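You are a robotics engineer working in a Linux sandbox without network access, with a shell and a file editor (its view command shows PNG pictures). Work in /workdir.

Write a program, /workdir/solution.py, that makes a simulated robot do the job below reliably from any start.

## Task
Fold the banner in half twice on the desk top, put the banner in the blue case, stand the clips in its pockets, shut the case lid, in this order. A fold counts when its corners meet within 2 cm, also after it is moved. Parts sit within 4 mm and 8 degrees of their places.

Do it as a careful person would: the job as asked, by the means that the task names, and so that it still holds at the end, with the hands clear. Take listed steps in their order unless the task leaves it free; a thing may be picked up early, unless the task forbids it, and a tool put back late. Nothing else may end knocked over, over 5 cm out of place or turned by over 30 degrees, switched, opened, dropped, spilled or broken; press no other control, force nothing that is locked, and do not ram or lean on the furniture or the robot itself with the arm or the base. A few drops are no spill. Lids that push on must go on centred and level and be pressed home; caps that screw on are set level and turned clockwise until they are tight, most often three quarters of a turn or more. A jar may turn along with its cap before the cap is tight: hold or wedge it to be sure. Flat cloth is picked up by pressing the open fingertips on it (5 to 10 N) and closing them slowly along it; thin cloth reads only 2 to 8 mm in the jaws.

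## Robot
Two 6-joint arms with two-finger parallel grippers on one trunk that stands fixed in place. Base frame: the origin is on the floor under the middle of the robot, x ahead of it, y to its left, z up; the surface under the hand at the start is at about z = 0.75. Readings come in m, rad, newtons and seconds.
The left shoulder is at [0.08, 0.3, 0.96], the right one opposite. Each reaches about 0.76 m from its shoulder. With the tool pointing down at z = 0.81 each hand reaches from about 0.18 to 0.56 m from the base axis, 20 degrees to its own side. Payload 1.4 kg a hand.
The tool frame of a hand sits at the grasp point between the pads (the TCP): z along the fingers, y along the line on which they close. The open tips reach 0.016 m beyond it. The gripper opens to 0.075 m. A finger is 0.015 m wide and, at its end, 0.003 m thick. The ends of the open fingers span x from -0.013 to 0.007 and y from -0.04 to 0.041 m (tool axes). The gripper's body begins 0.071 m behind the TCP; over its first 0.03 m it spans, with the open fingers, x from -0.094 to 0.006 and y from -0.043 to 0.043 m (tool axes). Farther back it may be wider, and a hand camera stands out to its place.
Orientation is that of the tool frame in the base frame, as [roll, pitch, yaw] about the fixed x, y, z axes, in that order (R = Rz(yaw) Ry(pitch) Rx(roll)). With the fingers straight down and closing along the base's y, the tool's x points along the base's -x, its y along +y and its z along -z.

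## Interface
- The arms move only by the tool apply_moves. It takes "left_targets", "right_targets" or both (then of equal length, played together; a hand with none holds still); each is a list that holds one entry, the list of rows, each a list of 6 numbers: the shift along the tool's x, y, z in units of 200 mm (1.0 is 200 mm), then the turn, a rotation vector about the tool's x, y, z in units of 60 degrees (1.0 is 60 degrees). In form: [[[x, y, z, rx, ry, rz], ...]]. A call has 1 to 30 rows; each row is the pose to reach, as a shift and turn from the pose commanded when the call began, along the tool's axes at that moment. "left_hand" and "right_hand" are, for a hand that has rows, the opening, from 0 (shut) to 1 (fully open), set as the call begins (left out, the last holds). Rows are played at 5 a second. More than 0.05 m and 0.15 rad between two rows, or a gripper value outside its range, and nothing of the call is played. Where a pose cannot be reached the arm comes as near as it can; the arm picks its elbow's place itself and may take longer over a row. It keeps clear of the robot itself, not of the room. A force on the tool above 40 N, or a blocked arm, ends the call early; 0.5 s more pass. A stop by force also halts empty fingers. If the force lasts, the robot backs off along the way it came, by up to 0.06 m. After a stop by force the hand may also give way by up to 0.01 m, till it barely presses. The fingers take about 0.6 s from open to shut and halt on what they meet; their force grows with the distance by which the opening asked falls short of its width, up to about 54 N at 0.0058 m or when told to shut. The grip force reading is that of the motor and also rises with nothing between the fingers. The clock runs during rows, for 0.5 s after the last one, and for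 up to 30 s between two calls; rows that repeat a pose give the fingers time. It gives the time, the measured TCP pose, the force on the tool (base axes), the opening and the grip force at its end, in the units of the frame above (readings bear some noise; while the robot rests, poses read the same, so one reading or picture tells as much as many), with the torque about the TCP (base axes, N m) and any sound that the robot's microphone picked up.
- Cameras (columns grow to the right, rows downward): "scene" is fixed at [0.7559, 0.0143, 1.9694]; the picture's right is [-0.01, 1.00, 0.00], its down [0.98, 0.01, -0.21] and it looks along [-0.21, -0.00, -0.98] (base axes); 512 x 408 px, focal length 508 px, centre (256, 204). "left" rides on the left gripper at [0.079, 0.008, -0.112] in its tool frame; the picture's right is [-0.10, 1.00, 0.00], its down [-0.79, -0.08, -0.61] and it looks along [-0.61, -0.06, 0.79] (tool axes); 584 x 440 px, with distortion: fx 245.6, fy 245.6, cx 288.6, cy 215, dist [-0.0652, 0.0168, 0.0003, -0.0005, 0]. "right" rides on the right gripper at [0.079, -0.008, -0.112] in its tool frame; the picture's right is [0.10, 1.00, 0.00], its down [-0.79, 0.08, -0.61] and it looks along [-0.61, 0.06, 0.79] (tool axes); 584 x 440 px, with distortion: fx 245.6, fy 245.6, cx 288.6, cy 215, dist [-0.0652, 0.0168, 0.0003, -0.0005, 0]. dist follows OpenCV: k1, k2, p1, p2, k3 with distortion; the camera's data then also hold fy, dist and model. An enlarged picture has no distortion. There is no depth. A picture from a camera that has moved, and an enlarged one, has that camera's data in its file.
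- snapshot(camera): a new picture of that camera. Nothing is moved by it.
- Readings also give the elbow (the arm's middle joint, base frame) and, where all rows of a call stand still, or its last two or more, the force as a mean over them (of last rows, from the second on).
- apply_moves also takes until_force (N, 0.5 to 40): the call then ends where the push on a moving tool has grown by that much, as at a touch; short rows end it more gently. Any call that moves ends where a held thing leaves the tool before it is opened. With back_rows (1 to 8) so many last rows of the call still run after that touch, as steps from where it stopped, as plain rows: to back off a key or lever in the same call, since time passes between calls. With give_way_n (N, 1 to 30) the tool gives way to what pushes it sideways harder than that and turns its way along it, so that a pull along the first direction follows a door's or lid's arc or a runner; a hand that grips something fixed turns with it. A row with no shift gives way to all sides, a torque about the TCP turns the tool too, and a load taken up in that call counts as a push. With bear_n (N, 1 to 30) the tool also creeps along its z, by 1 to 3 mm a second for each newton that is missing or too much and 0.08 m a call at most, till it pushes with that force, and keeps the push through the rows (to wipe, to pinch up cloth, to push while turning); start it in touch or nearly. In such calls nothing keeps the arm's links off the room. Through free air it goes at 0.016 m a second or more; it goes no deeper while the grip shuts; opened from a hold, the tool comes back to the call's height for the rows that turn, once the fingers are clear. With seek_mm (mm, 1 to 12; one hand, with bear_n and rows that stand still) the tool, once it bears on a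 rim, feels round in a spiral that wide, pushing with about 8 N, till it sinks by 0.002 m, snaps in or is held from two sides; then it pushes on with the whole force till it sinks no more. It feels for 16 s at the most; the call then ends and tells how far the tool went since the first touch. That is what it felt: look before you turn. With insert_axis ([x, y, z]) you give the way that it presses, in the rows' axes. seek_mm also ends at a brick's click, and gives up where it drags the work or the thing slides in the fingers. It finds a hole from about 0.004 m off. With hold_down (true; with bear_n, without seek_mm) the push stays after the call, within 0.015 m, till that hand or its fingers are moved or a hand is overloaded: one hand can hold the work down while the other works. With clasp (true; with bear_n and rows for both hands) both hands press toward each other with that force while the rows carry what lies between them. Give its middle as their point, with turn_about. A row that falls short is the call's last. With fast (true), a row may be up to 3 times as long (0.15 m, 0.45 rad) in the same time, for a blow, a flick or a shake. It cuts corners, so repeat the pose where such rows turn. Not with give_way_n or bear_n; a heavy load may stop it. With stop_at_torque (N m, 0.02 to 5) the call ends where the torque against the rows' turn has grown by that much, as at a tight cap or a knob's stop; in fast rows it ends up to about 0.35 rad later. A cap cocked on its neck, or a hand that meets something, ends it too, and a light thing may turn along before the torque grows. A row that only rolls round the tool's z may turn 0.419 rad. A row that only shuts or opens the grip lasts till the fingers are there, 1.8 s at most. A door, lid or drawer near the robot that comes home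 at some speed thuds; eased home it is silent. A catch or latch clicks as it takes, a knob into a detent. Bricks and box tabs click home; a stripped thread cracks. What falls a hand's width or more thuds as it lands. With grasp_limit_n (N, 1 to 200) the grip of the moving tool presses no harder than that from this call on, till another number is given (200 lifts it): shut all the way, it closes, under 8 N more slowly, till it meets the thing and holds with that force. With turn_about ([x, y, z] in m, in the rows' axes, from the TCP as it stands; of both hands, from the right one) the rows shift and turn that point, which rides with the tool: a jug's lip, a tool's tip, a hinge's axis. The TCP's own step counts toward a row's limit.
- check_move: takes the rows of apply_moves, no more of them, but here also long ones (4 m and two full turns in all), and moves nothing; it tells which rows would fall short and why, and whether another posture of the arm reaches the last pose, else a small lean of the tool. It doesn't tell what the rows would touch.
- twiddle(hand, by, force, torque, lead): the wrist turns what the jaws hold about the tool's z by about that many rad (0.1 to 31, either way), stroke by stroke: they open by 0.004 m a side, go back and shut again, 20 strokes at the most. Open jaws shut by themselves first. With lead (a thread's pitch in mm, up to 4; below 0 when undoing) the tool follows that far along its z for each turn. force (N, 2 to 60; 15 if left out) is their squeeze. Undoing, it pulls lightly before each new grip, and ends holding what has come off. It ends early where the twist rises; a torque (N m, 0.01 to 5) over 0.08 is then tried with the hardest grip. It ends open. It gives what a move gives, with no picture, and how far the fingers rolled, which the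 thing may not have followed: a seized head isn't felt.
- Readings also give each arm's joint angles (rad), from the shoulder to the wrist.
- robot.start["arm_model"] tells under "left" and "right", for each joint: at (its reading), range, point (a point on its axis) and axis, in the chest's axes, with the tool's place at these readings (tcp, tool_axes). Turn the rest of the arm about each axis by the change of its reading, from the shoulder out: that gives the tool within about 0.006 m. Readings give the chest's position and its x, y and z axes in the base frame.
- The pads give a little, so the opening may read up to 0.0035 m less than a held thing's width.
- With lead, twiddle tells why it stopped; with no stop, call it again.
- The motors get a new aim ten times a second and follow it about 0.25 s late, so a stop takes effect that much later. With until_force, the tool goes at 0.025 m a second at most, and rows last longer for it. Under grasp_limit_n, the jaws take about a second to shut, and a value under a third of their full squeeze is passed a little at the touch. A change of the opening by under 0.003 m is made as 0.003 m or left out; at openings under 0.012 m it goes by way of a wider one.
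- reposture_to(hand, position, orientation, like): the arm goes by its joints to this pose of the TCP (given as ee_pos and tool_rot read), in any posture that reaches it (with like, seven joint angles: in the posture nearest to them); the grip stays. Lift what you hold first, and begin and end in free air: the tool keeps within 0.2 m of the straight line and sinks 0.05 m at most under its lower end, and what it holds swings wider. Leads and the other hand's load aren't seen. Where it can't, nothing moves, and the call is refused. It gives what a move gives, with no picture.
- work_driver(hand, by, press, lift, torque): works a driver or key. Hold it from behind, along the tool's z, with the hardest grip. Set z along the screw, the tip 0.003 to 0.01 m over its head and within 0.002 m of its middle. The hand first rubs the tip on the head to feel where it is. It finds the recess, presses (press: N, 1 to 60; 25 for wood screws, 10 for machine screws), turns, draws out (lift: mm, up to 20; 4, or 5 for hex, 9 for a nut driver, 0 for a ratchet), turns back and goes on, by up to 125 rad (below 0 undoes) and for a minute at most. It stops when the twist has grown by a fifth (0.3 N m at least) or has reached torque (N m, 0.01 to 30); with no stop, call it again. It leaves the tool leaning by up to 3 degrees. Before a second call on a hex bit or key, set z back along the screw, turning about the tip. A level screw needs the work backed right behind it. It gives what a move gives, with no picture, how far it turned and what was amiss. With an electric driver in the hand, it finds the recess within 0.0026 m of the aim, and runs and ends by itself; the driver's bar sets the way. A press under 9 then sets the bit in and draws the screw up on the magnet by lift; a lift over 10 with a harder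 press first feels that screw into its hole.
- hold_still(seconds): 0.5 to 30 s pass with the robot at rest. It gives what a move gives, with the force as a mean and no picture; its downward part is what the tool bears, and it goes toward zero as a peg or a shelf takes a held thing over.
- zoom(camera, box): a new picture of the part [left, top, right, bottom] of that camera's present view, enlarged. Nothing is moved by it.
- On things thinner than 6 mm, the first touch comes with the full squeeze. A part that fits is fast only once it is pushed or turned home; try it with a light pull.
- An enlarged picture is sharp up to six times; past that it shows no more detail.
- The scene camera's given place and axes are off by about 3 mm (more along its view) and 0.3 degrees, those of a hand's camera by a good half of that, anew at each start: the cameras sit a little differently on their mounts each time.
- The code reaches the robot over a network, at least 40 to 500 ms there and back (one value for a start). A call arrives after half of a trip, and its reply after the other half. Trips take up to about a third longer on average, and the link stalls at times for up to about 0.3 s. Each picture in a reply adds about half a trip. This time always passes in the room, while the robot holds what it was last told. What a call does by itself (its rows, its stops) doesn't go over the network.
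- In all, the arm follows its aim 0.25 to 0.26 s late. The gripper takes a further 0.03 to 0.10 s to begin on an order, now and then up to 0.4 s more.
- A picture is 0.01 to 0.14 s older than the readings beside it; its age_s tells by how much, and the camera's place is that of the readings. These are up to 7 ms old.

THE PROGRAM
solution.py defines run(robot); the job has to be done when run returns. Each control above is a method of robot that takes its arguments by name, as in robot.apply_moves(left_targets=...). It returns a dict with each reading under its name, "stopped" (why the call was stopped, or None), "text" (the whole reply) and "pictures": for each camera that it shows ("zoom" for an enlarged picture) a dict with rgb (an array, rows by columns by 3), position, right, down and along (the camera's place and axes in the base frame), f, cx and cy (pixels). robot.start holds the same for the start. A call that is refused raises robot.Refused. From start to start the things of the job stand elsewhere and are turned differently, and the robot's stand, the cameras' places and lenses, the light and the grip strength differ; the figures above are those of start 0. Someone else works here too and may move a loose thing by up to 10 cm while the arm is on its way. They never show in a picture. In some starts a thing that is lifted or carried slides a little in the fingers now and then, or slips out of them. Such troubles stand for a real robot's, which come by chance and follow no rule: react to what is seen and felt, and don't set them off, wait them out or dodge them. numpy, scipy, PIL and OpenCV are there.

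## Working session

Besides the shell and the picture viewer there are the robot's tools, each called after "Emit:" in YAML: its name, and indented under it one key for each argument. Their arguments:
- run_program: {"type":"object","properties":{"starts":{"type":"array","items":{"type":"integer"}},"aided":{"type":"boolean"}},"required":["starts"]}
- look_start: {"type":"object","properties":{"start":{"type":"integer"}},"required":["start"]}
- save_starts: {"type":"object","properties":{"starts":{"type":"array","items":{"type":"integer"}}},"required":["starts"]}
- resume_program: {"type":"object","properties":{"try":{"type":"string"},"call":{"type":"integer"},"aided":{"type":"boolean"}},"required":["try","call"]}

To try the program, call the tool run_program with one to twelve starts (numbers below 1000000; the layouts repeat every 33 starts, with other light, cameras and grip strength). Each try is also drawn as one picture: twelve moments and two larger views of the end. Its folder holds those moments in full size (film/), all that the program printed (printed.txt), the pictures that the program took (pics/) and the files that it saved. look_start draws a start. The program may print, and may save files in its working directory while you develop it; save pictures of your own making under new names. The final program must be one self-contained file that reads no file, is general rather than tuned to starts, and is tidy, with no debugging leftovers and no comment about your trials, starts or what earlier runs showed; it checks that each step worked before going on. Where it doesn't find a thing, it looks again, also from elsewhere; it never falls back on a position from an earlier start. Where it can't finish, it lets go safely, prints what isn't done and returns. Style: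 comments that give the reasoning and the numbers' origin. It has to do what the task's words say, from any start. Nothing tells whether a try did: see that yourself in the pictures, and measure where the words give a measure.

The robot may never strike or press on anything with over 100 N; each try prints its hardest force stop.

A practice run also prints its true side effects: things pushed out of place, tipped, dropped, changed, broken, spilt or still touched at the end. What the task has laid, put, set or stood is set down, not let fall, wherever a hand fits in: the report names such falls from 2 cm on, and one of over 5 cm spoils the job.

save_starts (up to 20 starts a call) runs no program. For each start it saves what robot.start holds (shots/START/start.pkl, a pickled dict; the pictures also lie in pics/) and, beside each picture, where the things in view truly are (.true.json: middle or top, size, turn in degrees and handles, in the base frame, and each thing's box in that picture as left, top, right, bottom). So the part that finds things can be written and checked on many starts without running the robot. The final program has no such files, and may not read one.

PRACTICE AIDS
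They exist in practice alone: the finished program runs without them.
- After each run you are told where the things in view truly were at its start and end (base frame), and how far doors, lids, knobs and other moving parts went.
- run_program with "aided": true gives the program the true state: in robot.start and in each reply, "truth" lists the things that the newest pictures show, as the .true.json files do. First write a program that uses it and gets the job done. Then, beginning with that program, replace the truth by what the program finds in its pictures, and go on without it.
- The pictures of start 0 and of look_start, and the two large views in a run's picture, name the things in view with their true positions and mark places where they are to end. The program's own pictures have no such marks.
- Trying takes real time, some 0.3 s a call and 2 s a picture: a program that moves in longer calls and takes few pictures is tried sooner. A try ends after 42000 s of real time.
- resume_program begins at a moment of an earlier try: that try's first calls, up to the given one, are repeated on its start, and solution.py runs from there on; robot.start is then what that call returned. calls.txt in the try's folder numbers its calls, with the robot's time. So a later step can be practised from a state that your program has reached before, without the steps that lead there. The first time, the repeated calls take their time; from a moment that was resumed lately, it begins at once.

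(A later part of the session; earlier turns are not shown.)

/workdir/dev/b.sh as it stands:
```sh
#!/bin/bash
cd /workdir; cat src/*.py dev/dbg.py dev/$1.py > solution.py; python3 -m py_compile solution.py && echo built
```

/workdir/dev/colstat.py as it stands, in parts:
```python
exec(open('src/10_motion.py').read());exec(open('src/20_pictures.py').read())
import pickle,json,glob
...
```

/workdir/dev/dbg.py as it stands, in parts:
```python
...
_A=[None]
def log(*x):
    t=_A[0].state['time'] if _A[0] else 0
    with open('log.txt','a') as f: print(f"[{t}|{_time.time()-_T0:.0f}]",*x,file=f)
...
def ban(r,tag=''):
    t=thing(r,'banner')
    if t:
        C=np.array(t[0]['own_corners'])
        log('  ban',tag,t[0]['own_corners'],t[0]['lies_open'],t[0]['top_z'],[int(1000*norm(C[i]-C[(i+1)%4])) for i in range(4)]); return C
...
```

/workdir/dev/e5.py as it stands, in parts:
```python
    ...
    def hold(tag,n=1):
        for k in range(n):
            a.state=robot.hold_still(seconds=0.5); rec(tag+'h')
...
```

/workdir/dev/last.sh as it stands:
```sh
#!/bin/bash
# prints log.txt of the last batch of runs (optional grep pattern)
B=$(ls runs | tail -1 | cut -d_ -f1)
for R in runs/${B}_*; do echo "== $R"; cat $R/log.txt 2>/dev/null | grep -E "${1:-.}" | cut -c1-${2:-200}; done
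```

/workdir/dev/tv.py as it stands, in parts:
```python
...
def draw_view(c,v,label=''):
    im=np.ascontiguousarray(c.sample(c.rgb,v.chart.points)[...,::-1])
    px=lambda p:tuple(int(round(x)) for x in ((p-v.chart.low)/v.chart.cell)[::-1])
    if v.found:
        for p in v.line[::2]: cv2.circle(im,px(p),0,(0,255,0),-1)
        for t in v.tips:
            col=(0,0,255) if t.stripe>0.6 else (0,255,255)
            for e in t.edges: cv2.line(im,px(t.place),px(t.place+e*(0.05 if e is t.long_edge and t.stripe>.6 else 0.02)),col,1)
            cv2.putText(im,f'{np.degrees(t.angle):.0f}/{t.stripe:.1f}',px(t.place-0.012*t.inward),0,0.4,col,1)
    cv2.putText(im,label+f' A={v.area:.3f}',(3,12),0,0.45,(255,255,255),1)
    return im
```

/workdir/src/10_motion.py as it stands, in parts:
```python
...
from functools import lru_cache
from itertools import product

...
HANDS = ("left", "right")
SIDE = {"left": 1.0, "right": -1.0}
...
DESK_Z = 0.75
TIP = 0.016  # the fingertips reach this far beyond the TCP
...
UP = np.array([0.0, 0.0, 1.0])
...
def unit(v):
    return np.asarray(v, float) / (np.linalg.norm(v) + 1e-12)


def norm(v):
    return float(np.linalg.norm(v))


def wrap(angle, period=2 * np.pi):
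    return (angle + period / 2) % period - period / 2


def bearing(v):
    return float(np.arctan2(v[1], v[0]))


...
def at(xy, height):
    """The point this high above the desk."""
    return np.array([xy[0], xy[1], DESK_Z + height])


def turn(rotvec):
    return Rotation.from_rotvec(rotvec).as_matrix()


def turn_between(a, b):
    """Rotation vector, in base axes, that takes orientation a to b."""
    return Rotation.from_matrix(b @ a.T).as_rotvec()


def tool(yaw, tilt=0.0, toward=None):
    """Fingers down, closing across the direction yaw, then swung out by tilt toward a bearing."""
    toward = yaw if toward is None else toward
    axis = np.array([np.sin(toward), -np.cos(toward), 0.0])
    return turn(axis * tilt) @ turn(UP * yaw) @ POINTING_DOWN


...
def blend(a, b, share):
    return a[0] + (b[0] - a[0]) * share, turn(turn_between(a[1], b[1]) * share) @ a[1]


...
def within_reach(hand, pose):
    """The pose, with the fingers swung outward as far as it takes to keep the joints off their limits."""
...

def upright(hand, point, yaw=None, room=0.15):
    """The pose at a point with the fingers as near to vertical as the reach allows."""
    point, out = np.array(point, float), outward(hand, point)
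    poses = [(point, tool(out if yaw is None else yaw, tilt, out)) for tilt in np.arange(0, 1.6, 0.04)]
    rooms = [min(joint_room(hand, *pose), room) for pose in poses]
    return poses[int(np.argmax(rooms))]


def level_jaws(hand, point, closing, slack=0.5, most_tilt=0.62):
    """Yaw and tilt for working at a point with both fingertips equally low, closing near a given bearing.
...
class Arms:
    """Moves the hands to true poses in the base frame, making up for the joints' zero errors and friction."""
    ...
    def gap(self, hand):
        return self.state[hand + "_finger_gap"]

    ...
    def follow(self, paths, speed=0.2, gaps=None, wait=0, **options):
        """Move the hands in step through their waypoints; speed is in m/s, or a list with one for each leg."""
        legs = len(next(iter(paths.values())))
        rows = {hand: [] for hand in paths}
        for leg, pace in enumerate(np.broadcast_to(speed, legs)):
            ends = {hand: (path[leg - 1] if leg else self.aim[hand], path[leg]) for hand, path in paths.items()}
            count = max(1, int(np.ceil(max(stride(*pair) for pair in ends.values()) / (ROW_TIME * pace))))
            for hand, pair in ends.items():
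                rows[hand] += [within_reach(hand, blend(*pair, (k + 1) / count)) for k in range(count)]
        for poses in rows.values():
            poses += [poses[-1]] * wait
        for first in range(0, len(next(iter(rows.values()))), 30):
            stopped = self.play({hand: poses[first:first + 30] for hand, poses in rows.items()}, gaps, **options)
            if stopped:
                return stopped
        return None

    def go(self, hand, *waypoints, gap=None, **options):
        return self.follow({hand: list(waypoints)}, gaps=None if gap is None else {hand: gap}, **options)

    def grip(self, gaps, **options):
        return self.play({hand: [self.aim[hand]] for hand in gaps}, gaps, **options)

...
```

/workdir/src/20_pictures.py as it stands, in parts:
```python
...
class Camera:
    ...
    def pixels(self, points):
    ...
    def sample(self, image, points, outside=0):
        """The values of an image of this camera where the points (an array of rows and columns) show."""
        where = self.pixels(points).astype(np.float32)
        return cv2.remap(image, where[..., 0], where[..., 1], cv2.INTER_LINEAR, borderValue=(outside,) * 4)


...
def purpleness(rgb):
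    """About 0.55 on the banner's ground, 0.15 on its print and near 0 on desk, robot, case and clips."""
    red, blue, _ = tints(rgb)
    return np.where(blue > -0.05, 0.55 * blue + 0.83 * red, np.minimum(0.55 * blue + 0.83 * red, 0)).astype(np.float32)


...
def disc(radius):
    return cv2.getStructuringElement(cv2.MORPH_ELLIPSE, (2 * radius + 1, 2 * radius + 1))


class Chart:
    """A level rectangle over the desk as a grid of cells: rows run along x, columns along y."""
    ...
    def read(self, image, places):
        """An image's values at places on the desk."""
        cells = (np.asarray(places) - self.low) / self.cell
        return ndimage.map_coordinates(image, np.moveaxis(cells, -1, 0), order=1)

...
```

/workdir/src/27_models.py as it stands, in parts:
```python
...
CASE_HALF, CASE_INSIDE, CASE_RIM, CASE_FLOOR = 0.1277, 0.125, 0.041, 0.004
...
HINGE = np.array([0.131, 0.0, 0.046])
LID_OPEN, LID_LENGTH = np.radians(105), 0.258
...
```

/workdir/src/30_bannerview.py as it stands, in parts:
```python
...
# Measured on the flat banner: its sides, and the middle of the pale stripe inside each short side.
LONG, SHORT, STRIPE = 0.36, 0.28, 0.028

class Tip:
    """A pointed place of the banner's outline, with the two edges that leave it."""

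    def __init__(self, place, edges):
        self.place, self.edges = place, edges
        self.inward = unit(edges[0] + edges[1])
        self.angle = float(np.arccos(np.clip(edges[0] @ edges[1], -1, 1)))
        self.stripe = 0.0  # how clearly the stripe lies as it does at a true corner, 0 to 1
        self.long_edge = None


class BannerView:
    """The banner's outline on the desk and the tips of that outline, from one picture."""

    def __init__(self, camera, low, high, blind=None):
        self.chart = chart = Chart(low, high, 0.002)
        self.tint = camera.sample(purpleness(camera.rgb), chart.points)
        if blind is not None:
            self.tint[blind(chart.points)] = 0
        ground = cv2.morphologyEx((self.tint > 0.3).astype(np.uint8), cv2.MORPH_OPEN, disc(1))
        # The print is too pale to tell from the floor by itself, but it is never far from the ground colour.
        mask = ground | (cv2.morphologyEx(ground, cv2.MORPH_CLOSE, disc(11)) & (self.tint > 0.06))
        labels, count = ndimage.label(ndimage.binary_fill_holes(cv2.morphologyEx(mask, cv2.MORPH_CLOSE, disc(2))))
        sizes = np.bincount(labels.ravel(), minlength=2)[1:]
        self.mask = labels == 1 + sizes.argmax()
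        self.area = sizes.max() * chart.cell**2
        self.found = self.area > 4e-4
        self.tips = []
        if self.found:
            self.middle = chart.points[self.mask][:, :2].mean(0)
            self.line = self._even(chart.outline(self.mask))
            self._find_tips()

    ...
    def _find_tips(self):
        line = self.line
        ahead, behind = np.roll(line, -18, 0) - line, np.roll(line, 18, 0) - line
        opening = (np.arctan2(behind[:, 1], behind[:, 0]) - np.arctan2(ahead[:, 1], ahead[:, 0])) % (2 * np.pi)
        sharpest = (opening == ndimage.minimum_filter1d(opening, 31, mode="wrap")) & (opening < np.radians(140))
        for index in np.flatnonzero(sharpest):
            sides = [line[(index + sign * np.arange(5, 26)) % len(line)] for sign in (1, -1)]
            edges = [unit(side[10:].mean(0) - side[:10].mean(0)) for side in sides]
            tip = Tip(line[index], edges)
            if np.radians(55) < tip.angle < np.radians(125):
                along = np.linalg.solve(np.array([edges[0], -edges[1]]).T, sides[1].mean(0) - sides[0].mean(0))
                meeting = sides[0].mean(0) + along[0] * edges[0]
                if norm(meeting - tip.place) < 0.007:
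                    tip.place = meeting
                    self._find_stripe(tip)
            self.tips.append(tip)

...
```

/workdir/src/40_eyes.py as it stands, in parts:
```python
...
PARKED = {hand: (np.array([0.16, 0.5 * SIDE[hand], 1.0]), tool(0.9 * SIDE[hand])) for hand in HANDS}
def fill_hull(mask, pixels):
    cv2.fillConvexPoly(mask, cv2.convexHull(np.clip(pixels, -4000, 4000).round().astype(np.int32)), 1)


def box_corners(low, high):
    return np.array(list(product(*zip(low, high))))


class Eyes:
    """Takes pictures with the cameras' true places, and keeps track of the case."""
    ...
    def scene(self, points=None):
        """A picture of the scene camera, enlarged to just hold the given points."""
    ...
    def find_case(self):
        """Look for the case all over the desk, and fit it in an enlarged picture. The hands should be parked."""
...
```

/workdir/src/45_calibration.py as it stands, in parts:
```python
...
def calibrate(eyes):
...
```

```bash
cd /workdir && python3 - <<'E'
s=open('src/10_motion.py').read()
s=s.replace('''            for hand, pair in ends.items():
                rows[hand] += [within_reach(hand, blend(*pair, (k + 1) / count)) for k in range(count)]
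''','''            shares = np.arange(1, count + 1) / count
            if leg == legs - 1 and pace > 0.15:
                shares = np.insert(shares, -1, 1 - 0.25 / count)  # a gentle stop, as the wrist trails
            for hand, pair in ends.items():
                rows[hand] += [within_reach(hand, blend(*pair, share)) for share in shares]
''')
s=s.replace('''def upright(hand, point, yaw=None, room=0.15):''','''def yaw_of(axes):
    """The yaw that tool() was given, for a tool that leans by less than a quarter turn."""
    lean = np.cross(axes[:, 2], -UP)
    return bearing(turn(unit(lean) * np.arccos(np.clip(-axes[2, 2], -1, 1))) @ -axes[:, 0])


def upright(hand, point, yaw=None, room=0.15):''')
s=s.replace('''    poses = [(point, tool(out if yaw is None else yaw, tilt, out)) for tilt in np.arange(0, 1.6, 0.04)]
''','''    yaw = out if yaw is None else out + np.clip(wrap(yaw - out), -1.8, 1.8)
    poses = [(point, tool(yaw, tilt, out)) for tilt in np.arange(0, 1.6, 0.04)]
''')
open('src/10_motion.py','w').write(s)
s=open('src/30_bannerview.py').read()
s=s.replace("0.36, 0.28, 0.028","0.40, 0.30, 0.03")
s=s.replace('''    def __init__(self, camera, low, high, blind=None):
        self.chart = chart = Chart(low, high, 0.002)
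        self.tint = camera.sample(purpleness(camera.rgb), chart.points)
        if blind is not None:
            self.tint[blind(chart.points)] = 0
''','''    def __init__(self, camera, low, high, height=0.002):
        self.chart = chart = Chart(low, high, height)
        self.tint = camera.sample(np.where(camera.hidden, 0, purpleness(camera.rgb)), chart.points)
        self.hidden = cv2.dilate(camera.sample(camera.hidden.astype(np.uint8), chart.points, 1), disc(4))
        self.hidden[[0, 1, -2, -1]] = self.hidden[:, [0, 1, -2, -1]] = 1
''')
s=s.replace('''        for index in np.flatnonzero(sharpest):
''','''        for index in np.flatnonzero(sharpest & (self.chart.read(self.hidden, line) == 0)):
''')
s=s.replace("tip = Tip(line[index], edges)","tip = Tip(line[index], edges, index)")
s=s.replace('''    def __init__(self, place, edges):
        self.place, self.edges = place, edges
''','''    def __init__(self, place, edges, index):
        self.place, self.edges, self.index = place, edges, index
''')
open('src/30_bannerview.py','w').write(s)
s=open('src/40_eyes.py').read()
s+='''
    def banner(self):
        """The banner as it lies on the desk to the left of the case."""
        low, high = self.case.place + [-0.21, 0.1], self.case.place + [0.36, 0.76]
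        camera = self.scene(box_corners(at(low, 0), at(high, 0.02)))
        # The label inside the lid is purple too.
        mask = camera.hidden.astype(np.uint8)
        lid = box_corners([-LID_LENGTH, -CASE_HALF, 0], [0, CASE_HALF, 0]) @ turn([0, self.case.lid, 0]).T
        fill_hull(mask, camera.pixels(self.case.point(HINGE + lid)))
        camera.hidden = mask > 0
        return BannerView(camera, low, high)
'''
open('src/40_eyes.py','w').write(s)
E
cat > src/50_cloth.py <<'E'
# ---------------------------------------------------------------------------------------------
# Handling cloth
# ---------------------------------------------------------------------------------------------

PINCH_OPENING = 0.05
PINCH_DEPTH = 0.017  # the arm gives about 0.4 N for each millimetre, so this presses with some 7 N
TRAVEL_HEIGHT = 0.15  # of the TCP, clear of the case's walls, the clips and the crumpled banner


class Pinch:
    """A way for a hand to pinch the cloth at a place."""

    def __init__(self, hand, place, closing, slack=0.5, floor=0.0):
        self.hand, self.place, self.floor = hand, np.array(place), floor
        self.cost, self.yaw, self.tilt = level_jaws(hand, at(place, TIP + floor), closing, slack) or (np.inf, 0, 0)
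        self.axes = tool(self.yaw, self.tilt)

    def pose(self, rise, shift=(0, 0)):
        """The pose with the fingertips this far above the place."""
        return at(self.place + shift, self.floor + rise) - TIP * self.axes[:, 2], self.axes


class ClothHands:
    """The moves that spreading, folding and stowing have in common."""

    def __init__(self, arms):
        self.arms = arms

    def holds(self, hand):
        """Shut on nothing the jaws read 0; a single layer reads about 0.8 mm."""
        return self.arms.gap(hand) > 0.0004

    def approach(self, pinches, rise=0.04):
        arms = self.arms
        paths = {}
        for pinch in pinches:
            point, axes = arms.aim[pinch.hand]
            above = upright(pinch.hand, at(pinch.place, TRAVEL_HEIGHT), pinch.yaw)
            paths[pinch.hand] = [(np.append(point[:2], max(point[2], above[0][2])), axes), above, pinch.pose(rise + 0.03), pinch.pose(rise)]
        arms.follow(paths, [0.3, 0.45, 0.25, 0.12], {pinch.hand: PINCH_OPENING for pinch in pinches})

    def pinch(self, pinches):
        """From just above: press the open fingertips on the cloth, close them slowly, and lift a little."""
        arms = self.arms
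        arms.follow({p.hand: [p.pose(0.012)] for p in pinches}, 0.1, wait=1)
        # Going on the same way, the joints keep the same lag, so what is off here can be taken out on the way down.
        shifts = {p.hand: (p.pose(0.012)[0] - arms.pose(p.hand)[0])[:2] for p in pinches}
        arms.follow({p.hand: [p.pose(-PINCH_DEPTH, shifts[p.hand])] for p in pinches}, 0.06)
        for p in pinches: log('press',p.hand[0],p.place.round(3),'yaw',round(np.degrees(p.yaw)),'tilt',round(p.tilt,1),'off',((arms.pose(p.hand)[0]-p.pose(0)[0])*1000).round(),arms.state[p.hand+'_force'])
        shut = {p.hand: 0.0 for p in pinches}
        arms.grip(shut, grasp_limit_n=30)
        arms.grip(shut, grasp_limit_n=200)
        for p in pinches: log('shut',p.hand[0],'off',((arms.pose(p.hand)[0]-p.pose(0)[0])*1000).round(),np.degrees(turn_between(p.axes,arms.pose(p.hand)[1])).round(),arms.state[p.hand+'_force'],arms.gap(p.hand))
        arms.follow({p.hand: [p.pose(0.05)] for p in pinches}, 0.15)
        log('up',[arms.gap(p.hand) for p in pinches])
        return all(self.holds(p.hand) for p in pinches)

    def let_go(self, hands, park=True):
        arms = self.arms
        arms.grip({hand: 0.03 for hand in hands})
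        paths = {}
        for hand in hands:
            point, axes = arms.aim[hand]
            top = np.append(point[:2], max(point[2], DESK_Z + TRAVEL_HEIGHT))
            paths[hand] = [(point + UP * 0.04, axes), upright(hand, top, yaw_of(axes))] + [PARKED[hand]] * park
        arms.follow(paths, [0.15, 0.3, 0.5][:2 + park])

    def abreast(self, x, middle, span, height):
        """Poses for both hands side by side."""
        return {hand: upright(hand, at((x, middle + SIDE[hand] * span / 2), height)) for hand in HANDS}

    def carry(self, stations, speed=0.2):
        """Both hands through a list of abreast() poses. Returns whether both still hold."""
        self.arms.follow({hand: [station[hand] for station in stations] for hand in HANDS}, speed)
        return all(map(self.holds, HANDS))

    def span(self):
        return norm(self.arms.pose("left")[0] - self.arms.pose("right")[0])

    def stretch(self, x, middle, span, height):
        """Draw the hands apart till the cloth holds them back. Returns how far apart they are then."""
        while span < 0.52:
            span += 0.025
            if not self.carry([self.abreast(x, middle, span, height)], 0.1):
                return None
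            log('stretch',round(span,3),round(self.span(),3))
            if self.span() < span - 0.018:
                break
        return self.span()


class Spreader(ClothHands):
    """Opens the heap out: by a corner, then by the diagonal, then by a long edge till it lies flat."""

    def __init__(self, arms, eyes):
        super().__init__(arms)
        self.eyes = eyes

    @property
    def edge(self):
        """The desk's near edge."""
        return self.eyes.case.place[0] - 0.175

    def middle_for(self, span):
        """Where the hands' middle must be for the right one to stay clear of the case."""
        return self.eyes.case.place[1] + CASE_HALF + 0.06 + span / 2

    @staticmethod
    def pinch_at(hand, tip):
        return Pinch(hand, tip.place + 0.03 * tip.inward, bearing(tip.inward), slack=1.0)

    def best_pair(self, view):
        """The two tips that are most likely the ends of a long edge, or else of the diagonal."""
        best, most = None, 0
        for left, right in permutations(view.tips, 2):
            way = right.place - left.place
            length = norm(way)
            if way[1] > -0.4 * length or length < 0.28:
                continue
            worth = 0.0
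            for tip, toward in ((left, way / length), (right, -way / length)):
                worth += 0.6 * np.clip((2.4 - tip.angle) / 0.8, 0, 1)
                if tip.stripe > 0.6 and length < LONG + 0.02:
                    worth += 2.5 * np.clip((tip.long_edge @ toward - 0.75) / 0.2, -1, 1)
            worth += 1.5 * np.clip((length - 0.28) / 0.1, 0, 1) + 0.5 * (length < LONG + 0.02)
            if worth > most:
                pinches = [self.pinch_at("left", left), self.pinch_at("right", right)]
                worth -= 0.3 * sum(pinch.cost for pinch in pinches)
                if worth > most:
                    best, most = pinches, worth
        log('pair',round(most,2),best and [p.place.round(3) for p in best])
        return best if most > 2.0 else None

    def take_diagonal(self, view):
        """Hung by one tip, the banner's lowest point is the farthest corner: lay that down and take it too."""
        arms = self.arms
        choices = [(self.pinch_at("left", tip), tip) for tip in view.tips]
        pinch, _ = min(choices, key=lambda c: 0.5 * c[0].cost + c[1].angle - 2 * c[1].stripe - 8 * norm(c[1].place - view.middle))
        self.approach([pinch])
        if not self.pinch([pinch]):
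            return False
        x, y = self.edge + 0.14, max(self.eyes.case.place[1] + 0.23, -0.08)
        path = [(pinch.place, 0.25), ((x, y), 0.48), ((x, y + 0.1), 0.38), ((x, y + 0.26), 0.26), ((x, y + 0.34), 0.2)]
        arms.go("left", *[upright("left", at(*station)) for station in path], speed=0.3)
        if not self.holds("left"):
            return False
        view = self.eyes.banner(); ban(self.eyes.robot.last); save_view(view)
        if not view.tips:
            return False
        tail = max(view.tips, key=lambda tip: norm(tip.place - arms.aim["left"][0][:2]) + 0.02 * tip.stripe)
        pinch = self.pinch_at("right", tail)
        if pinch.cost == np.inf:
            return False
        self.approach([pinch])
        return self.pinch([pinch])

    def stretch_and_lay(self):
        """Let the banner hang between the hands, then draw it out over the desk, away from the robot."""
        arms, x = self.arms, self.edge + 0.04
        span = min(self.span() - 0.02, 0.4)
        arms.follow({hand: [upright(hand, at(arms.aim[hand][0], 0.22), yaw_of(arms.aim[hand][1]))] for hand in HANDS}, 0.25)
        if not self.carry([self.abreast(x, self.middle_for(0.42), span - 0.02, 0.36)], 0.25):
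            return False
        span = self.stretch(x, self.middle_for(0.42), span, 0.36)
        if span is None:
            return False
        middle = self.middle_for(span)
        stations = [(0.0, 0.33), (0.03, 0.26), (0.14, 0.14), (0.24, 0.06), (0.29, 0.03)]
        return self.carry([self.abreast(x + out, middle, span - 0.003, height) for out, height in stations])

    def spread(self, rounds=4):
        for _ in range(rounds):
            view = self.eyes.banner(); ban(self.eyes.robot.last); save_view(view)
            log('view',round(view.area,3))
            if view.area > 0.95 * LONG * SHORT:
                return view
            pinches = self.best_pair(view)
            if pinches:
                self.approach(pinches)
            if self.pinch(pinches) if pinches else self.take_diagonal(view):
                self.stretch_and_lay()
            self.let_go(HANDS)
        view = self.eyes.banner(); ban(self.eyes.robot.last); save_view(view)
E
sed -i 's/from itertools import product/from itertools import permutations, product/' src/10_motion.py
sed -i 's/^        self.chart = chart = Chart(low, high, height)/        self.camera = camera\n&/' src/30_bannerview.py
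cat >> dev/dbg.py <<'E'
_N=[0]
def save_view(v,label=''):
    im=np.ascontiguousarray(v.camera.sample(v.camera.rgb,v.chart.points)[...,::-1])
    px=lambda p:tuple(int(round(x)) for x in ((p-v.chart.low)/v.chart.cell)[::-1])
    if v.found:
        for p in v.line[::3]: cv2.circle(im,px(p),0,(0,255,0),-1)
        for t in v.tips:
            col=(0,0,255) if t.stripe>0.6 else (0,255,255)
            for e in t.edges: cv2.line(im,px(t.place),px(t.place+e*(0.05 if e is t.long_edge and t.stripe>.6 else 0.02)),col,2)
            cv2.putText(im,f'{np.degrees(t.angle):.0f}',px(t.place-0.016*t.inward),0,0.6,col,2)
    cv2.putText(im,label+f' A={v.area:.3f}',(3,im.shape[0]-8),0,0.7,(255,255,255),2)
    _N[0]+=1; cv2.imwrite(f'view{_N[0]:02d}.jpg',im)
def begin(robot):
    a=Arms(robot); _A[0]=a; e=Eyes(robot,a)
    a.follow({k:[(a.aim[k][0]+[0,0,0.04],a.aim[k][1]),PARKED[k]] for k in HANDS},speed=0.4)
    e.find_case(); calibrate(e)
    _pickle.dump((a.zero_error,e.mount_error,e.scene_error,vars(e.case)),open('cal.pkl','wb'))
    return a,e
E
cat > dev/e8.py <<'E'
def main(robot):
    a,e=begin(robot)
    Spreader(a,e).spread(4)
E
cat > dev/views.sh <<'E'
#!/bin/bash
# one row per start of the last batch (or batch $2): view*.jpg, scaled to width $1
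cd /workdir; python3 - "$@" <<'P'
import glob,sys,cv2,numpy as np,os
w=int(sys.argv[1]) if len(sys.argv)>1 else 300
B=sys.argv[2] if len(sys.argv)>2 else sorted(os.listdir('runs'))[-1].split('_')[0]
pat=sys.argv[3] if len(sys.argv)>3 else 'view*.jpg'
rows=[]
for R in sorted(glob.glob(f'runs/{B}*')):
    ims=[cv2.imread(f) for f in sorted(glob.glob(R+'/'+pat))]
    if not ims: continue
    h=int(w*ims[0].shape[0]/ims[0].shape[1]); ims=[cv2.resize(i,(w,h),interpolation=cv2.INTER_AREA) for i in ims]
    n=max(1,2400//w)
    for k in range(0,len(ims),n):
        r=np.hstack(ims[k:k+n]); cv2.putText(r,R[5:],(3,14),0,0.5,(0,255,255),1); rows.append(r)
W=max(r.shape[1] for r in rows)
cv2.imwrite('v/a.png',np.vstack([np.pad(r,((0,2),(0,W-r.shape[1]),(0,0))) for r in rows]))
P
E
chmod +x dev/views.sh; dev/b.sh e8
```

```text
built
```

Emit:
run_program:
  starts: [2,7,15,17]
  aided: true

```text
start 2: the program ran to its end; ended at 185 s after 89 calls; force stops 0; side effects: none; picture: runs/012_start2/film.png
truly, at the start (base frame, m): banner middle [0.403, 0.177, 0.772], its own corners [[0.264, 0.204, 0.766], [0.35, 0.17, 0.751], [0.477, 0.211, 0.751], [0.357, 0.166, 0.805]], 22% lying open; desk top top [0.485, 0.06, 0.75], turned -90.0 degrees; banner case top [0.416, -0.265, 0.754], turned -90.0 degrees; orange banner clip middle [0.333, 0.458, 0.765], turned 155.0 degrees; orange banner clip middle [0.248, 0.49, 0.765], turned 132.0 degrees; orange banner clip middle [0.393, 0.419, 0.765], turned -73.0 degrees; orange banner clip middle [0.65, 0.471, 0.765], turned 80.0 degrees; case lid middle [0.551, -0.265, 0.924], turned to 105.0 degrees (shut 0.0, open 105.0); blue case middle [0.385, -0.265, 0.772], turned -90.0 degrees; sheet of paper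 middle [0.37, 0.872, 0.75], its own corners [[0.483, 1.015, 0.75], [0.273, 1.026, 0.75], [0.257, 0.729, 0.75], [0.467, 0.718, 0.75]], 100% lying open; sheet of paper middle [0.455, 0.903, 0.751], its own corners [[0.61, 0.809, 0.75], [0.596, 1.018, 0.75], [0.3, 0.997, 0.751], [0.314, 0.788, 0.751]], 100% lying open
truly, at the end (base frame, m): banner middle [0.529, 0.159, 0.76], its own corners [[0.529, -0.052, 0.751], [0.498, 0.046, 0.786], [0.531, 0.383, 0.768], [0.433, 0.243, 0.756]], 34% lying open; desk top top [0.485, 0.06, 0.75], turned -90.0 degrees; banner case top [0.432, -0.305, 0.754], turned -102.0 degrees; orange banner clip middle [0.333, 0.458, 0.765], turned 155.0 degrees; orange banner clip middle [0.248, 0.49, 0.765], turned 132.0 degrees; orange banner clip middle [0.393, 0.419, 0.765], turned -73.0 degrees; orange banner clip middle [0.65, 0.471, 0.765], turned 80.0 degrees; case lid middle [0.565, -0.334, 0.924], turned to 105.0 degrees (shut 0.0, open 105.0); blue case middle [0.403, -0.299, 0.772], turned -102.0 degrees; place card middle [0.3, -0.79, 0.751], turned -85.0 degrees
truly, parts that move: case lid turns from 0 (shut) to 105 (open) degrees: 105 at the start, 82.2 to 105 on the way, 105 at the end; right cable flap turns from 0 (shut) to 100 (open) degrees: -0 at the start, -0 to -0 on the way, -0 at the end

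start 7: the program ran to its end; ended at 138 s after 77 calls; force stops 1, the hardest at 40 N; side effects: none; picture: runs/012_start7/film.png
truly, at the start (base frame, m): banner middle [0.59, 0.12, 0.768], its own corners [[0.455, 0.172, 0.764], [0.521, 0.113, 0.752], [0.703, 0.124, 0.751], [0.7, 0.203, 0.751]], 29% lying open; desk top top [0.535, 0.01, 0.75], turned -90.0 degrees; banner case top [0.466, -0.315, 0.754], turned -90.0 degrees; orange banner clip middle [0.304, 0.394, 0.765], turned 3.0 degrees; orange banner clip middle [0.606, 0.417, 0.765], turned -67.0 degrees; orange banner clip middle [0.298, 0.315, 0.765], turned -77.0 degrees; orange banner clip middle [0.426, 0.386, 0.765], turned 152.0 degrees; case lid middle [0.601, -0.315, 0.924], turned to 105.0 degrees (shut 0.0, open 105.0); blue case middle [0.435, -0.315, 0.772], turned -90.0 degrees
truly, at the end (base frame, m): banner middle [0.517, 0.042, 0.755], its own corners [[0.396, 0.239, 0.754], [0.591, 0.21, 0.79], [0.579, -0.127, 0.751], [0.428, -0.157, 0.751]], 69% lying open; desk top top [0.535, 0.01, 0.75], turned -90.0 degrees; banner case top [0.371, -0.279, 0.754], turned 19.0 degrees; orange banner clip middle [0.304, 0.394, 0.765], turned 3.0 degrees; orange banner clip middle [0.606, 0.417, 0.765], turned -67.0 degrees; orange banner clip middle [0.298, 0.315, 0.765], turned -77.0 degrees; orange banner clip middle [0.426, 0.386, 0.765], turned 152.0 degrees; case lid middle [0.382, -0.31, 0.803], turned to 2.6 degrees (shut 0.0, open 105.0); blue case middle [0.381, -0.308, 0.772], turned 19.0 degrees
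truly, parts that move: case lid turns from 0 (shut) to 105 (open) degrees: 105 at the start, 2.5 to 105 on the way, 2.6 at the end; right cable flap turns from 0 (shut) to 100 (open) degrees: -0 at the start, -0 to -0 on the way, -0 at the end

start 15: the program ran to its end; ended at 164 s after 94 calls; force stops 0; side effects: none; picture: runs/012_start15/film.png
truly, at the start (base frame, m): banner middle [0.528, 0.272, 0.769], its own corners [[0.409, 0.361, 0.765], [0.458, 0.282, 0.752], [0.611, 0.252, 0.751], [0.631, 0.302, 0.751]], 26% lying open; desk top top [0.535, 0.16, 0.75], turned -90.0 degrees; banner case top [0.466, -0.165, 0.754], turned -90.0 degrees; orange banner clip middle [0.519, 0.491, 0.765], turned -46.0 degrees; orange banner clip middle [0.35, 0.499, 0.765], turned 120.0 degrees; orange banner clip middle [0.652, 0.567, 0.765], turned -68.0 degrees; orange banner clip middle [0.354, 0.616, 0.765], turned 48.0 degrees; case lid middle [0.601, -0.165, 0.924], turned to 105.0 degrees (shut 0.0, open 105.0); blue case middle [0.435, -0.165, 0.772], turned -90.0 degrees; place card middle [0.35, -0.69, 0.751], turned -85.0 degrees; sheet of paper middle [0.42, 0.972, 0.75], its own corners [[0.533, 1.115, 0.75], [0.323, 1.126, 0.75], [0.307, 0.829, 0.75], [0.517, 0.818, 0.75]], 100% lying open
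truly, at the end (base frame, m): banner middle [0.578, 0.252, 0.754], its own corners [[0.6, 0.479, 0.765], [0.504, 0.334, 0.751], [0.587, 0.016, 0.751], [0.421, 0.139, 0.751]], 55% lying open; desk top top [0.535, 0.16, 0.75], turned -90.0 degrees; banner case top [0.465, -0.166, 0.754], turned -90.0 degrees; orange banner clip middle [0.519, 0.491, 0.765], turned -46.0 degrees; orange banner clip middle [0.35, 0.499, 0.765], turned 120.0 degrees; orange banner clip middle [0.652, 0.567, 0.765], turned -68.0 degrees; orange banner clip middle [0.354, 0.616, 0.765], turned 48.0 degrees; case lid middle [0.601, -0.167, 0.924], turned to 105.0 degrees (shut 0.0, open 105.0); place card middle [0.35, -0.69, 0.751], turned -85.0 degrees
truly, parts that move: case lid turns from 0 (shut) to 105 (open) degrees: 105 at the start, 105 to 105 on the way, 105 at the end; right cable flap turns from 0 (shut) to 100 (open) degrees: -0 at the start, -0 to -0 on the way, -0 at the end

start 17: the program ran to its end; ended at 57 s after 37 calls; force stops 0; side effects: none; picture: runs/012_start17/film.png
truly, at the start (base frame, m): banner middle [0.473, -0.062, 0.767], its own corners [[0.359, 0.042, 0.765], [0.396, -0.042, 0.752], [0.55, -0.094, 0.751], [0.605, 0.002, 0.751]], 32% lying open; desk top top [0.535, -0.19, 0.75], turned -90.0 degrees; banner case top [0.466, -0.515, 0.754], turned -90.0 degrees; orange banner clip middle [0.312, 0.105, 0.765], turned 25.0 degrees; orange banner clip middle [0.349, 0.289, 0.765], turned 149.0 degrees; orange banner clip middle [0.544, 0.289, 0.765], turned 135.0 degrees; orange banner clip middle [0.513, 0.181, 0.765], turned 71.0 degrees; case lid middle [0.601, -0.515, 0.924], turned to 105.0 degrees (shut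 0.0, open 105.0); blue case middle [0.435, -0.515, 0.772], turned -90.0 degrees; sheet of paper middle [0.42, 0.622, 0.75], its own corners [[0.533, 0.765, 0.75], [0.323, 0.776, 0.75], [0.307, 0.479, 0.75], [0.517, 0.468, 0.75]], 100% lying open; sheet of paper middle [0.505, 0.653, 0.751], its own corners [[0.66, 0.559, 0.75], [0.646, 0.768, 0.75], [0.35, 0.747, 0.751], [0.364, 0.538, 0.751]], 100% lying open; wipes canister middle [0.795, 0.492, 0.963], turned 57.0 degrees
truly, at the end (base frame, m): banner middle [0.599, -0.161, 0.764], its own corners [[0.6, -0.047, 0.769], [0.565, -0.065, 0.752], [0.584, -0.337, 0.753], [0.504, -0.289, 0.751]], 31% lying open; desk top top [0.535, -0.19, 0.75], turned -90.0 degrees; banner case top [0.466, -0.515, 0.754], turned -90.0 degrees; orange banner clip middle [0.312, 0.105, 0.765], turned 25.0 degrees; orange banner clip middle [0.349, 0.289, 0.765], turned 149.0 degrees; orange banner clip middle [0.544, 0.289, 0.765], turned 135.0 degrees; orange banner clip middle [0.513, 0.181, 0.765], turned 71.0 degrees; case lid middle [0.601, -0.515, 0.924], turned to 105.0 degrees (shut 0.0, open 105.0); blue case middle [0.435, -0.515, 0.772], turned -90.0 degrees; sheet of paper middle [0.42, 0.622, 0.75], its own corners [[0.533, 0.765, 0.75], [0.323, 0.776, 0.75], [0.307, 0.479, 0.75], [0.517, 0.468, 0.75]], 100% lying open; sheet of paper middle [0.505, 0.653, 0.751], its own corners [[0.66, 0.559, 0.75], [0.646, 0.768, 0.75], [0.35, 0.747, 0.751], [0.364, 0.538, 0.751]], 100% lying open
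truly, parts that move: case lid turns from 0 (shut) to 105 (open) degrees: 105 at the start, 105 to 105 on the way, 105 at the end; right cable flap turns from 0 (shut) to 100 (open) degrees: -0 at the start, -0 to -0 on the way, -0 at the end
```

```bash
cd /workdir && dev/last.sh . 160 | grep -vE 'cal |case |stretch' | sed 's/array//g'; dev/views.sh 330
```

```text
== runs/012_start15
[25.6|62]   ban  [[0.409, 0.361, 0.765], [0.458, 0.282, 0.752], [0.611, 0.252, 0.751], [0.631, 0.302, 0.751]] 0.26 0.811 [93, 155, 53, 230]
[25.6|62] view 0.031
[25.6|62] pair 0 None
[32.8|90] press l [0.455 0.287] yaw -91 tilt 0.0 off [ 2.  1. -5.] [-1.3, -0.2, 8.6]
[36.0|114] shut l off [11.  4. -5.] [ 1. -2. -0.] [-2.1, 0.1, 7.9] 0.0029
[37.4|125] up [0.0029]
[43.2|177]   ban  [[0.386, 0.384, 0.796], [0.427, 0.419, 0.915], [0.423, 0.3, 0.761], [0.311, 0.213, 0.751]] 0.23 0.977 [130, 194, 142, 192]
[46.8|192]   ban  [[0.383, 0.385, 0.754], [0.492, 0.398, 0.751], [0.427, 0.297, 0.76], [0.302, 0.212, 0.751]] 0.32 0.81 [109, 120, 151, 191]
[46.8|192] view 0.038
[46.8|192] pair 1.38 [([0.442, 0.459]), ([0.309, 0.249])]
[53.1|211] press l [0.442 0.459] yaw -50 tilt 0.0 off [-1.  1. -5.] [-0.7, -1.9, 7.6]
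[56.5|237] shut l off [-3.  1. -5.] [ 0.  1. -0.] [-3.6, -2.4, 9.0] 0.0021
[57.9|247] up [0.0021]
[63.8|299]   ban  [[0.476, 0.29, 0.752], [0.425, 0.429, 0.859], [0.386, 0.33, 0.768], [0.375, 0.239, 0.751]] 0.19 0.968 [182, 140, 93, 113]
[67.4|314]   ban  [[0.476, 0.289, 0.754], [0.422, 0.474, 0.759], [0.382, 0.333, 0.765], [0.375, 0.241, 0.751]] 0.29 0.804 [192, 146, 93, 111]
[67.4|314] view 0.034
[67.4|314] pair 0.72 [([0.458, 0.438]), ([0.351, 0.227])]
[73.2|328] press l [0.455 0.32 ] yaw 34 tilt 0.0 off [-2.  3. -6.] [-3.1, -1.4, 7.2]
[76.6|353] shut l off [-3.  5. -6.] [-0.  1. -0.] [-2.6, -0.3, 8.5] 0.0018
[77.9|362] up [0.0018]
[82.7|400]   ban  [[0.405, 0.397, 0.938], [0.477, 0.264, 0.751], [0.387, 0.045, 0.752], [0.289, 0.215, 0.751]] 0.34 0.95 [240, 236, 196, 285]
[89.3|437] press r [0.405 0.078] yaw 27 tilt 0.2 off [1. 2. 5.] [-0.2, -2.1, 9.3]
[93.4|463] shut r off [ 6. 13. 12.] [ 3. -2. -0.] [1.9, 1.1, 12.6] 0.0033
[94.7|473] up [0.0022]
[113.9|609]   ban  [[0.626, 0.472, 0.768], [0.591, 0.256, 0.751], [0.661, 0.003, 0.751], [0.502, 0.151, 0.751]] 0.42 0.775 [219, 262, 217, 344]
[113.9|609] view 0.05
[113.9|609] pair 0 None
[120.2|628] press l [0.625 0.471] yaw -5 tilt 0.5 off [ 5.  2. -3.] [-6.6, -1.0, 4.7]
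[124.9|662] shut l off [11. -2. -3.] [ 0. -2.  0.] [-6.7, -2.7, 5.0] 0.0019
[126.2|671] up [0.0019]
[131.5|708]   ban  [[0.403, 0.398, 0.94], [0.395, 0.378, 0.761], [0.423, 0.047, 0.751], [0.397, 0.217, 0.75]] 0.35 0.955 [180, 332, 171, 262]
[138.4|752] press r [0.439 0.084] yaw -24 tilt 0.4 off [9. 9. 6.] [-6.7, -6.8, 6.2]
[143.0|785] shut r off [16. 15.  7.] [ 3. -3.  0.] [-0.2, 0.1, 6.5] 0.0018
[144.3|794] up [0.0018]
[163.9|930]   ban  [[0.6, 0.479, 0.765], [0.504, 0.334, 0.751], [0.587, 0.016, 0.751], [0.421, 0.139, 0.751]] 0.55 0.779 [174, 328, 206, 384]
== runs/012_start17
[24.8|61]   ban  [[0.359, 0.042, 0.765], [0.396, -0.042, 0.752], [0.55, -0.094, 0.751], [0.605, 0.002, 0.751]] 0.32 0.807 [92, 162, 110, 249]
[24.8|61] view 0.038
[24.8|61] pair 3.45 [([0.399, 0.025]), ([ 0.577, -0.151])]
[32.2|87] press l [0.399 0.025] yaw -111 tilt 0.0 off [ 1.  2. -4.] [-3.3, 1.6, 7.9]
[32.2|87] press r [ 0.577 -0.151] yaw 20 tilt 0.3 off [4. 2. 3.] [-2.5, -1.0, 6.5]
[36.8|136] shut l off [ 8. -0. -4.] [-0. -2. -0.] [-3.5, 1.7, 6.7] 0.004
[36.8|136] shut r off [9. 5. 3.] [ 1. -2.  0.] [-8.4, -1.1, 8.2] 0.0018
[38.2|152] up [0.0038, 0.0018]
[56.0|300]   ban  [[0.6, -0.047, 0.769], [0.565, -0.065, 0.752], [0.584, -0.337, 0.753], [0.504, -0.289, 0.751]] 0.31 0.814 [42, 272, 93, 260]
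[56.0|300] view 0.037
[56.0|300] pair 0 None
[56.0|302] gonal
    self.approach([pinch])
    ~~~~~~~~~~~~~^^^^^^^^^
  File "solution.py", line 896, in approach
    arms.follow(paths, [0.3, 0.45, 0.25, 0.12], {pinch.hand: PINCH_OPENING for pinch in pinches})
    ~~~~~~~~~~~^^^^^^^^^^^^^^^^^^^^^^^^^^^^^^^^^^^^^^^^^^^^^^^^^^^^^^^^^^^^^^^^^^^^^^^^^^^^^^^^^^
  File "solution.py", line 262, in follow
    stopped = self.play({hand: poses[first:first + 30] for hand, poses in rows.items()}, gaps, **options)
  File "solution.py", line 239, in play
    self.state = self.robot.apply_moves(**options)
                 ~~~~~~~~~~~~~~~~~~~~~~^^^^^^^^^^^
  File "solution.py", line 1076, in g
    out=f(*a,**kw)
           ~~~~~~~~~~~~^^
Refused: row 19 steps farther than a row can; nothing moved
== runs/012_start2
[28.4|68]   ban  [[0.264, 0.204, 0.766], [0.35, 0.17, 0.751], [0.477, 0.211, 0.751], [0.357, 0.166, 0.805]] 0.22 0.83 [93, 133, 139, 107]
[28.4|68] view 0.026
[28.4|68] pair 0 None
[36.0|99] press l [0.512 0.162] yaw -70 tilt 0.0 off [ 0. -0.  6.] [-2.8, 0.5, 9.9]
[39.7|131] shut l off [ 2. -0.  6.] [ 0. -1. -0.] [-4.5, 1.3, 10.1] 0.0026
[41.2|145] up [0.0022]
[46.5|191]   ban  [[0.412, 0.039, 0.761], [0.313, 0.084, 0.759], [0.302, 0.306, 0.939], [0.281, 0.309, 0.824]] 0.23 0.952 [108, 286, 116, 306]
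[54.6|241] press r [0.4   0.059] yaw 29 tilt 0.1 off [2. 1. 2.] [-0.9, -0.1, 7.4]
[59.8|296] shut r off [6. 3. 3.] [ 2. -0.  0.] [-0.7, -0.3, 9.9] 0.0019
[61.2|313] up [0.0019]
[79.9|476]   ban  [[0.578, -0.067, 0.751], [0.398, -0.013, 0.752], [0.498, 0.275, 0.757], [0.418, 0.252, 0.751]] 0.43 0.784 [187, 304, 83, 356]
[79.9|476] view 0.05
[79.9|476] pair 5.0 [([0.449, 0.231]), ([ 0.562, -0.067])]
[87.1|498] press l [0.449 0.231] yaw 54 tilt 0.0 off [-1. -0.  2.] [-5.3, -0.6, 11.6]
[87.1|498] press r [ 0.562 -0.067] yaw 51 tilt 0.4 off [3. 4. 4.] [-6.4, -3.1, 7.7]
[91.7|532] shut l off [ 9. -5.  3.] [-3. -2. -0.] [-4.8, -0.5, 12.2] 0.0019
[91.7|532] shut r off [ 8. 12.  4.] [ 2. -2. -0.] [-5.5, -2.4, 7.5] 0.0026
[93.2|543] up [0.0019, 0.0026]
[110.2|654]   ban  [[0.558, -0.084, 0.759], [0.419, 0.076, 0.778], [0.416, 0.153, 0.757], [0.514, 0.247, 0.755]] 0.33 0.788 [212, 79, 135, 333]
[110.2|654] view 0.037
[110.2|654] pair 4.55 [([0.552, 0.225]), ([ 0.544, -0.08 ])]
[117.9|681] press l [0.552 0.225] yaw -73 tilt 0.0 off [4. 1. 7.] [-9.0, 0.8, 10.1]
[117.9|681] press r [ 0.544 -0.08 ] yaw -36 tilt 0.3 off [6. 1. 2.] [-3.0, -0.2, 6.5]
[123.3|732] shut l off [ 9. -0.  7.] [ 0. -2. -0.] [-4.3, 0.7, 9.0] 0.0022
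[123.3|732] shut r off [17.  7.  2.] [ 2. -3.  0.] [-4.2, 0.1, 7.2] 0.0026
[124.9|747] up [0.0022, 0.0026]
[141.7|892]   ban  [[0.573, -0.092, 0.751], [0.444, 0.029, 0.76], [0.374, 0.15, 0.76], [0.512, 0.19, 0.753]] 0.34 0.787 [177, 139, 143, 288]
[141.7|892] view 0.039
[141.7|892] pair 2.32 [([0.398, 0.158]), ([ 0.552, -0.095])]
[149.5|917] press l [0.398 0.158] yaw -103 tilt 0.0 off [ 3. -0.  2.] [-6.8, -0.7, 15.2]
[149.5|917] press r [ 0.552 -0.095] yaw 88 tilt 0.3 off [3. 5. 1.] [-3.1, -0.6, 6.9]
[154.6|957] shut l off [18. -2.  3.] [ 0. -4. -0.] [-3.2, 0.1, 14.4] 0.0026
[154.6|957] shut r off [12.  9.  2.] [ 1. -3. -0.] [-4.4, -1.9, 6.8] 0.0022
[156.1|971] up [0.0026, 0.0022]
[184.7|1181]   ban  [[0.529, -0.052, 0.751], [0.498, 0.046, 0.786], [0.531, 0.383, 0.768], [0.433, 0.243, 0.756]] 0.34 0.791 [108, 339, 171, 310]
== runs/012_start7
[25.1|61]   ban  [[0.455, 0.172, 0.764], [0.521, 0.113, 0.752], [0.703, 0.124, 0.751], [0.7, 0.203, 0.751]] 0.29 0.808 [89, 182, 79, 247]
[25.1|61] view 0.034
[25.1|61] pair 0 None
[31.5|84] press l [0.481 0.151] yaw 65 tilt 0.0 off [ 1.  0. -3.] [-0.3, -0.4, 7.0]
[35.9|117] shut l off [ 8. -3. -1.] [-2. -2. -1.] [-2.4, 0.1, 8.1] 0.0043
[37.3|127] up [0.0026]
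[43.1|177]   ban  [[0.397, 0.259, 0.923], [0.348, 0.268, 0.811], [0.407, 0.004, 0.751], [0.455, 0.152, 0.751]] 0.26 0.971 [122, 277, 155, 210]
[49.8|217] press r [0.368 0.018] yaw -32 tilt 0.0 off [ 1. -0.  2.] [-1.8, -1.1, 9.5]
[54.3|254] shut r off [8. 7. 2.] [ 3. -1.  1.] [-4.6, -3.1, 7.7] 0.0023
[55.6|267] up [0.0023]
[74.6|414]   ban  [[0.604, 0.265, 0.753], [0.449, 0.215, 0.751], [0.62, -0.111, 0.751], [0.462, 0.005, 0.751]] 0.47 0.79 [162, 368, 196, 296]
[74.6|414] view 0.055
[74.6|414] pair 5.29 [([0.473, 0.202]), ([ 0.587, -0.119])]
[81.8|439] press l [0.473 0.202] yaw 66 tilt 0.0 off [-1. -1. -4.] [-1.6, -0.8, 8.3]
[81.8|439] press r [ 0.587 -0.119] yaw 8 tilt 0.4 off [9. 3. 4.] [-2.6, 0.6, 6.3]
[86.5|475] shut l off [ 0. -1. -4.] [-1.  0. -0.] [-1.0, -0.9, 10.2] 0.0017
[86.5|475] shut r off [14.  6.  4.] [ 3. -3.  1.] [-3.1, 0.9, 6.5] 0.0109
[87.8|486] up [0.0017, 0.0106]
[104.6|603]   ban  [[0.392, 0.242, 0.76], [0.588, 0.214, 0.788], [0.579, -0.127, 0.751], [0.42, -0.165, 0.751]] 0.71 0.788 [199, 343, 163, 408]
[104.6|603] view 0.084
[104.6|603] pair 3.07 [([0.407, 0.221]), ([ 0.431, -0.136])]
[111.4|626] press l [0.407 0.221] yaw 38 tilt 0.0 off [-1. -0. -3.] [-1.7, -0.8, 10.6]
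[111.4|626] press r [ 0.431 -0.136] yaw -31 tilt 0.0 off [-5. -1. 45.] [-4.9, -1.9, 28.4]
[118.1|670] shut l off [-2.  2. -3.] [-1.  1. -0.] [-2.9, 0.6, 11.5] 0.0
[118.1|670] shut r off [-14. -12.  45.] [-1.  5.  1.] [-2.3, -3.7, 29.2] 0.0
[119.5|679] up [0.0, 0.0]
[123.4|689]   ban  [[0.391, 0.243, 0.758], [0.591, 0.21, 0.79], [0.579, -0.127, 0.751], [0.428, -0.157, 0.751]] 0.7 0.79 [205, 339, 153, 401]
[123.4|689] view 0.083
[123.4|689] pair 2.98 [([0.408, 0.223]), ([ 0.435, -0.128])]
[130.2|709] press l [0.408 0.223] yaw 44 tilt 0.0 off [-1.  0. -3.] [-1.1, -0.6, 11.1]
[130.2|709] press r [ 0.435 -0.128] yaw -21 tilt 0.0 off [-3.  7. 37.] [-2.7, 4.2, 24.9]
[130.2|718] STOP apply_moves stopped in row 1 (right hand): the force on the tool passed its limit at 40 N (the readings are from after the stop); the commanded
[132.6|728] shut l off [-3.  1. -2.] [-1.  1. -0.] [0.0, 0.5, 0.4] 0.0
[132.6|728] shut r off [-3.  9. 38.] [3. 1. 0.] [-1.2, -0.3, 1.2] 0.0
[134.1|738] up [0.0, 0.0]
[137.8|747]   ban  [[0.396, 0.239, 0.754], [0.591, 0.21, 0.79], [0.579, -0.127, 0.751], [0.428, -0.157, 0.751]] 0.69 0.79 [200, 339, 153, 397]
```

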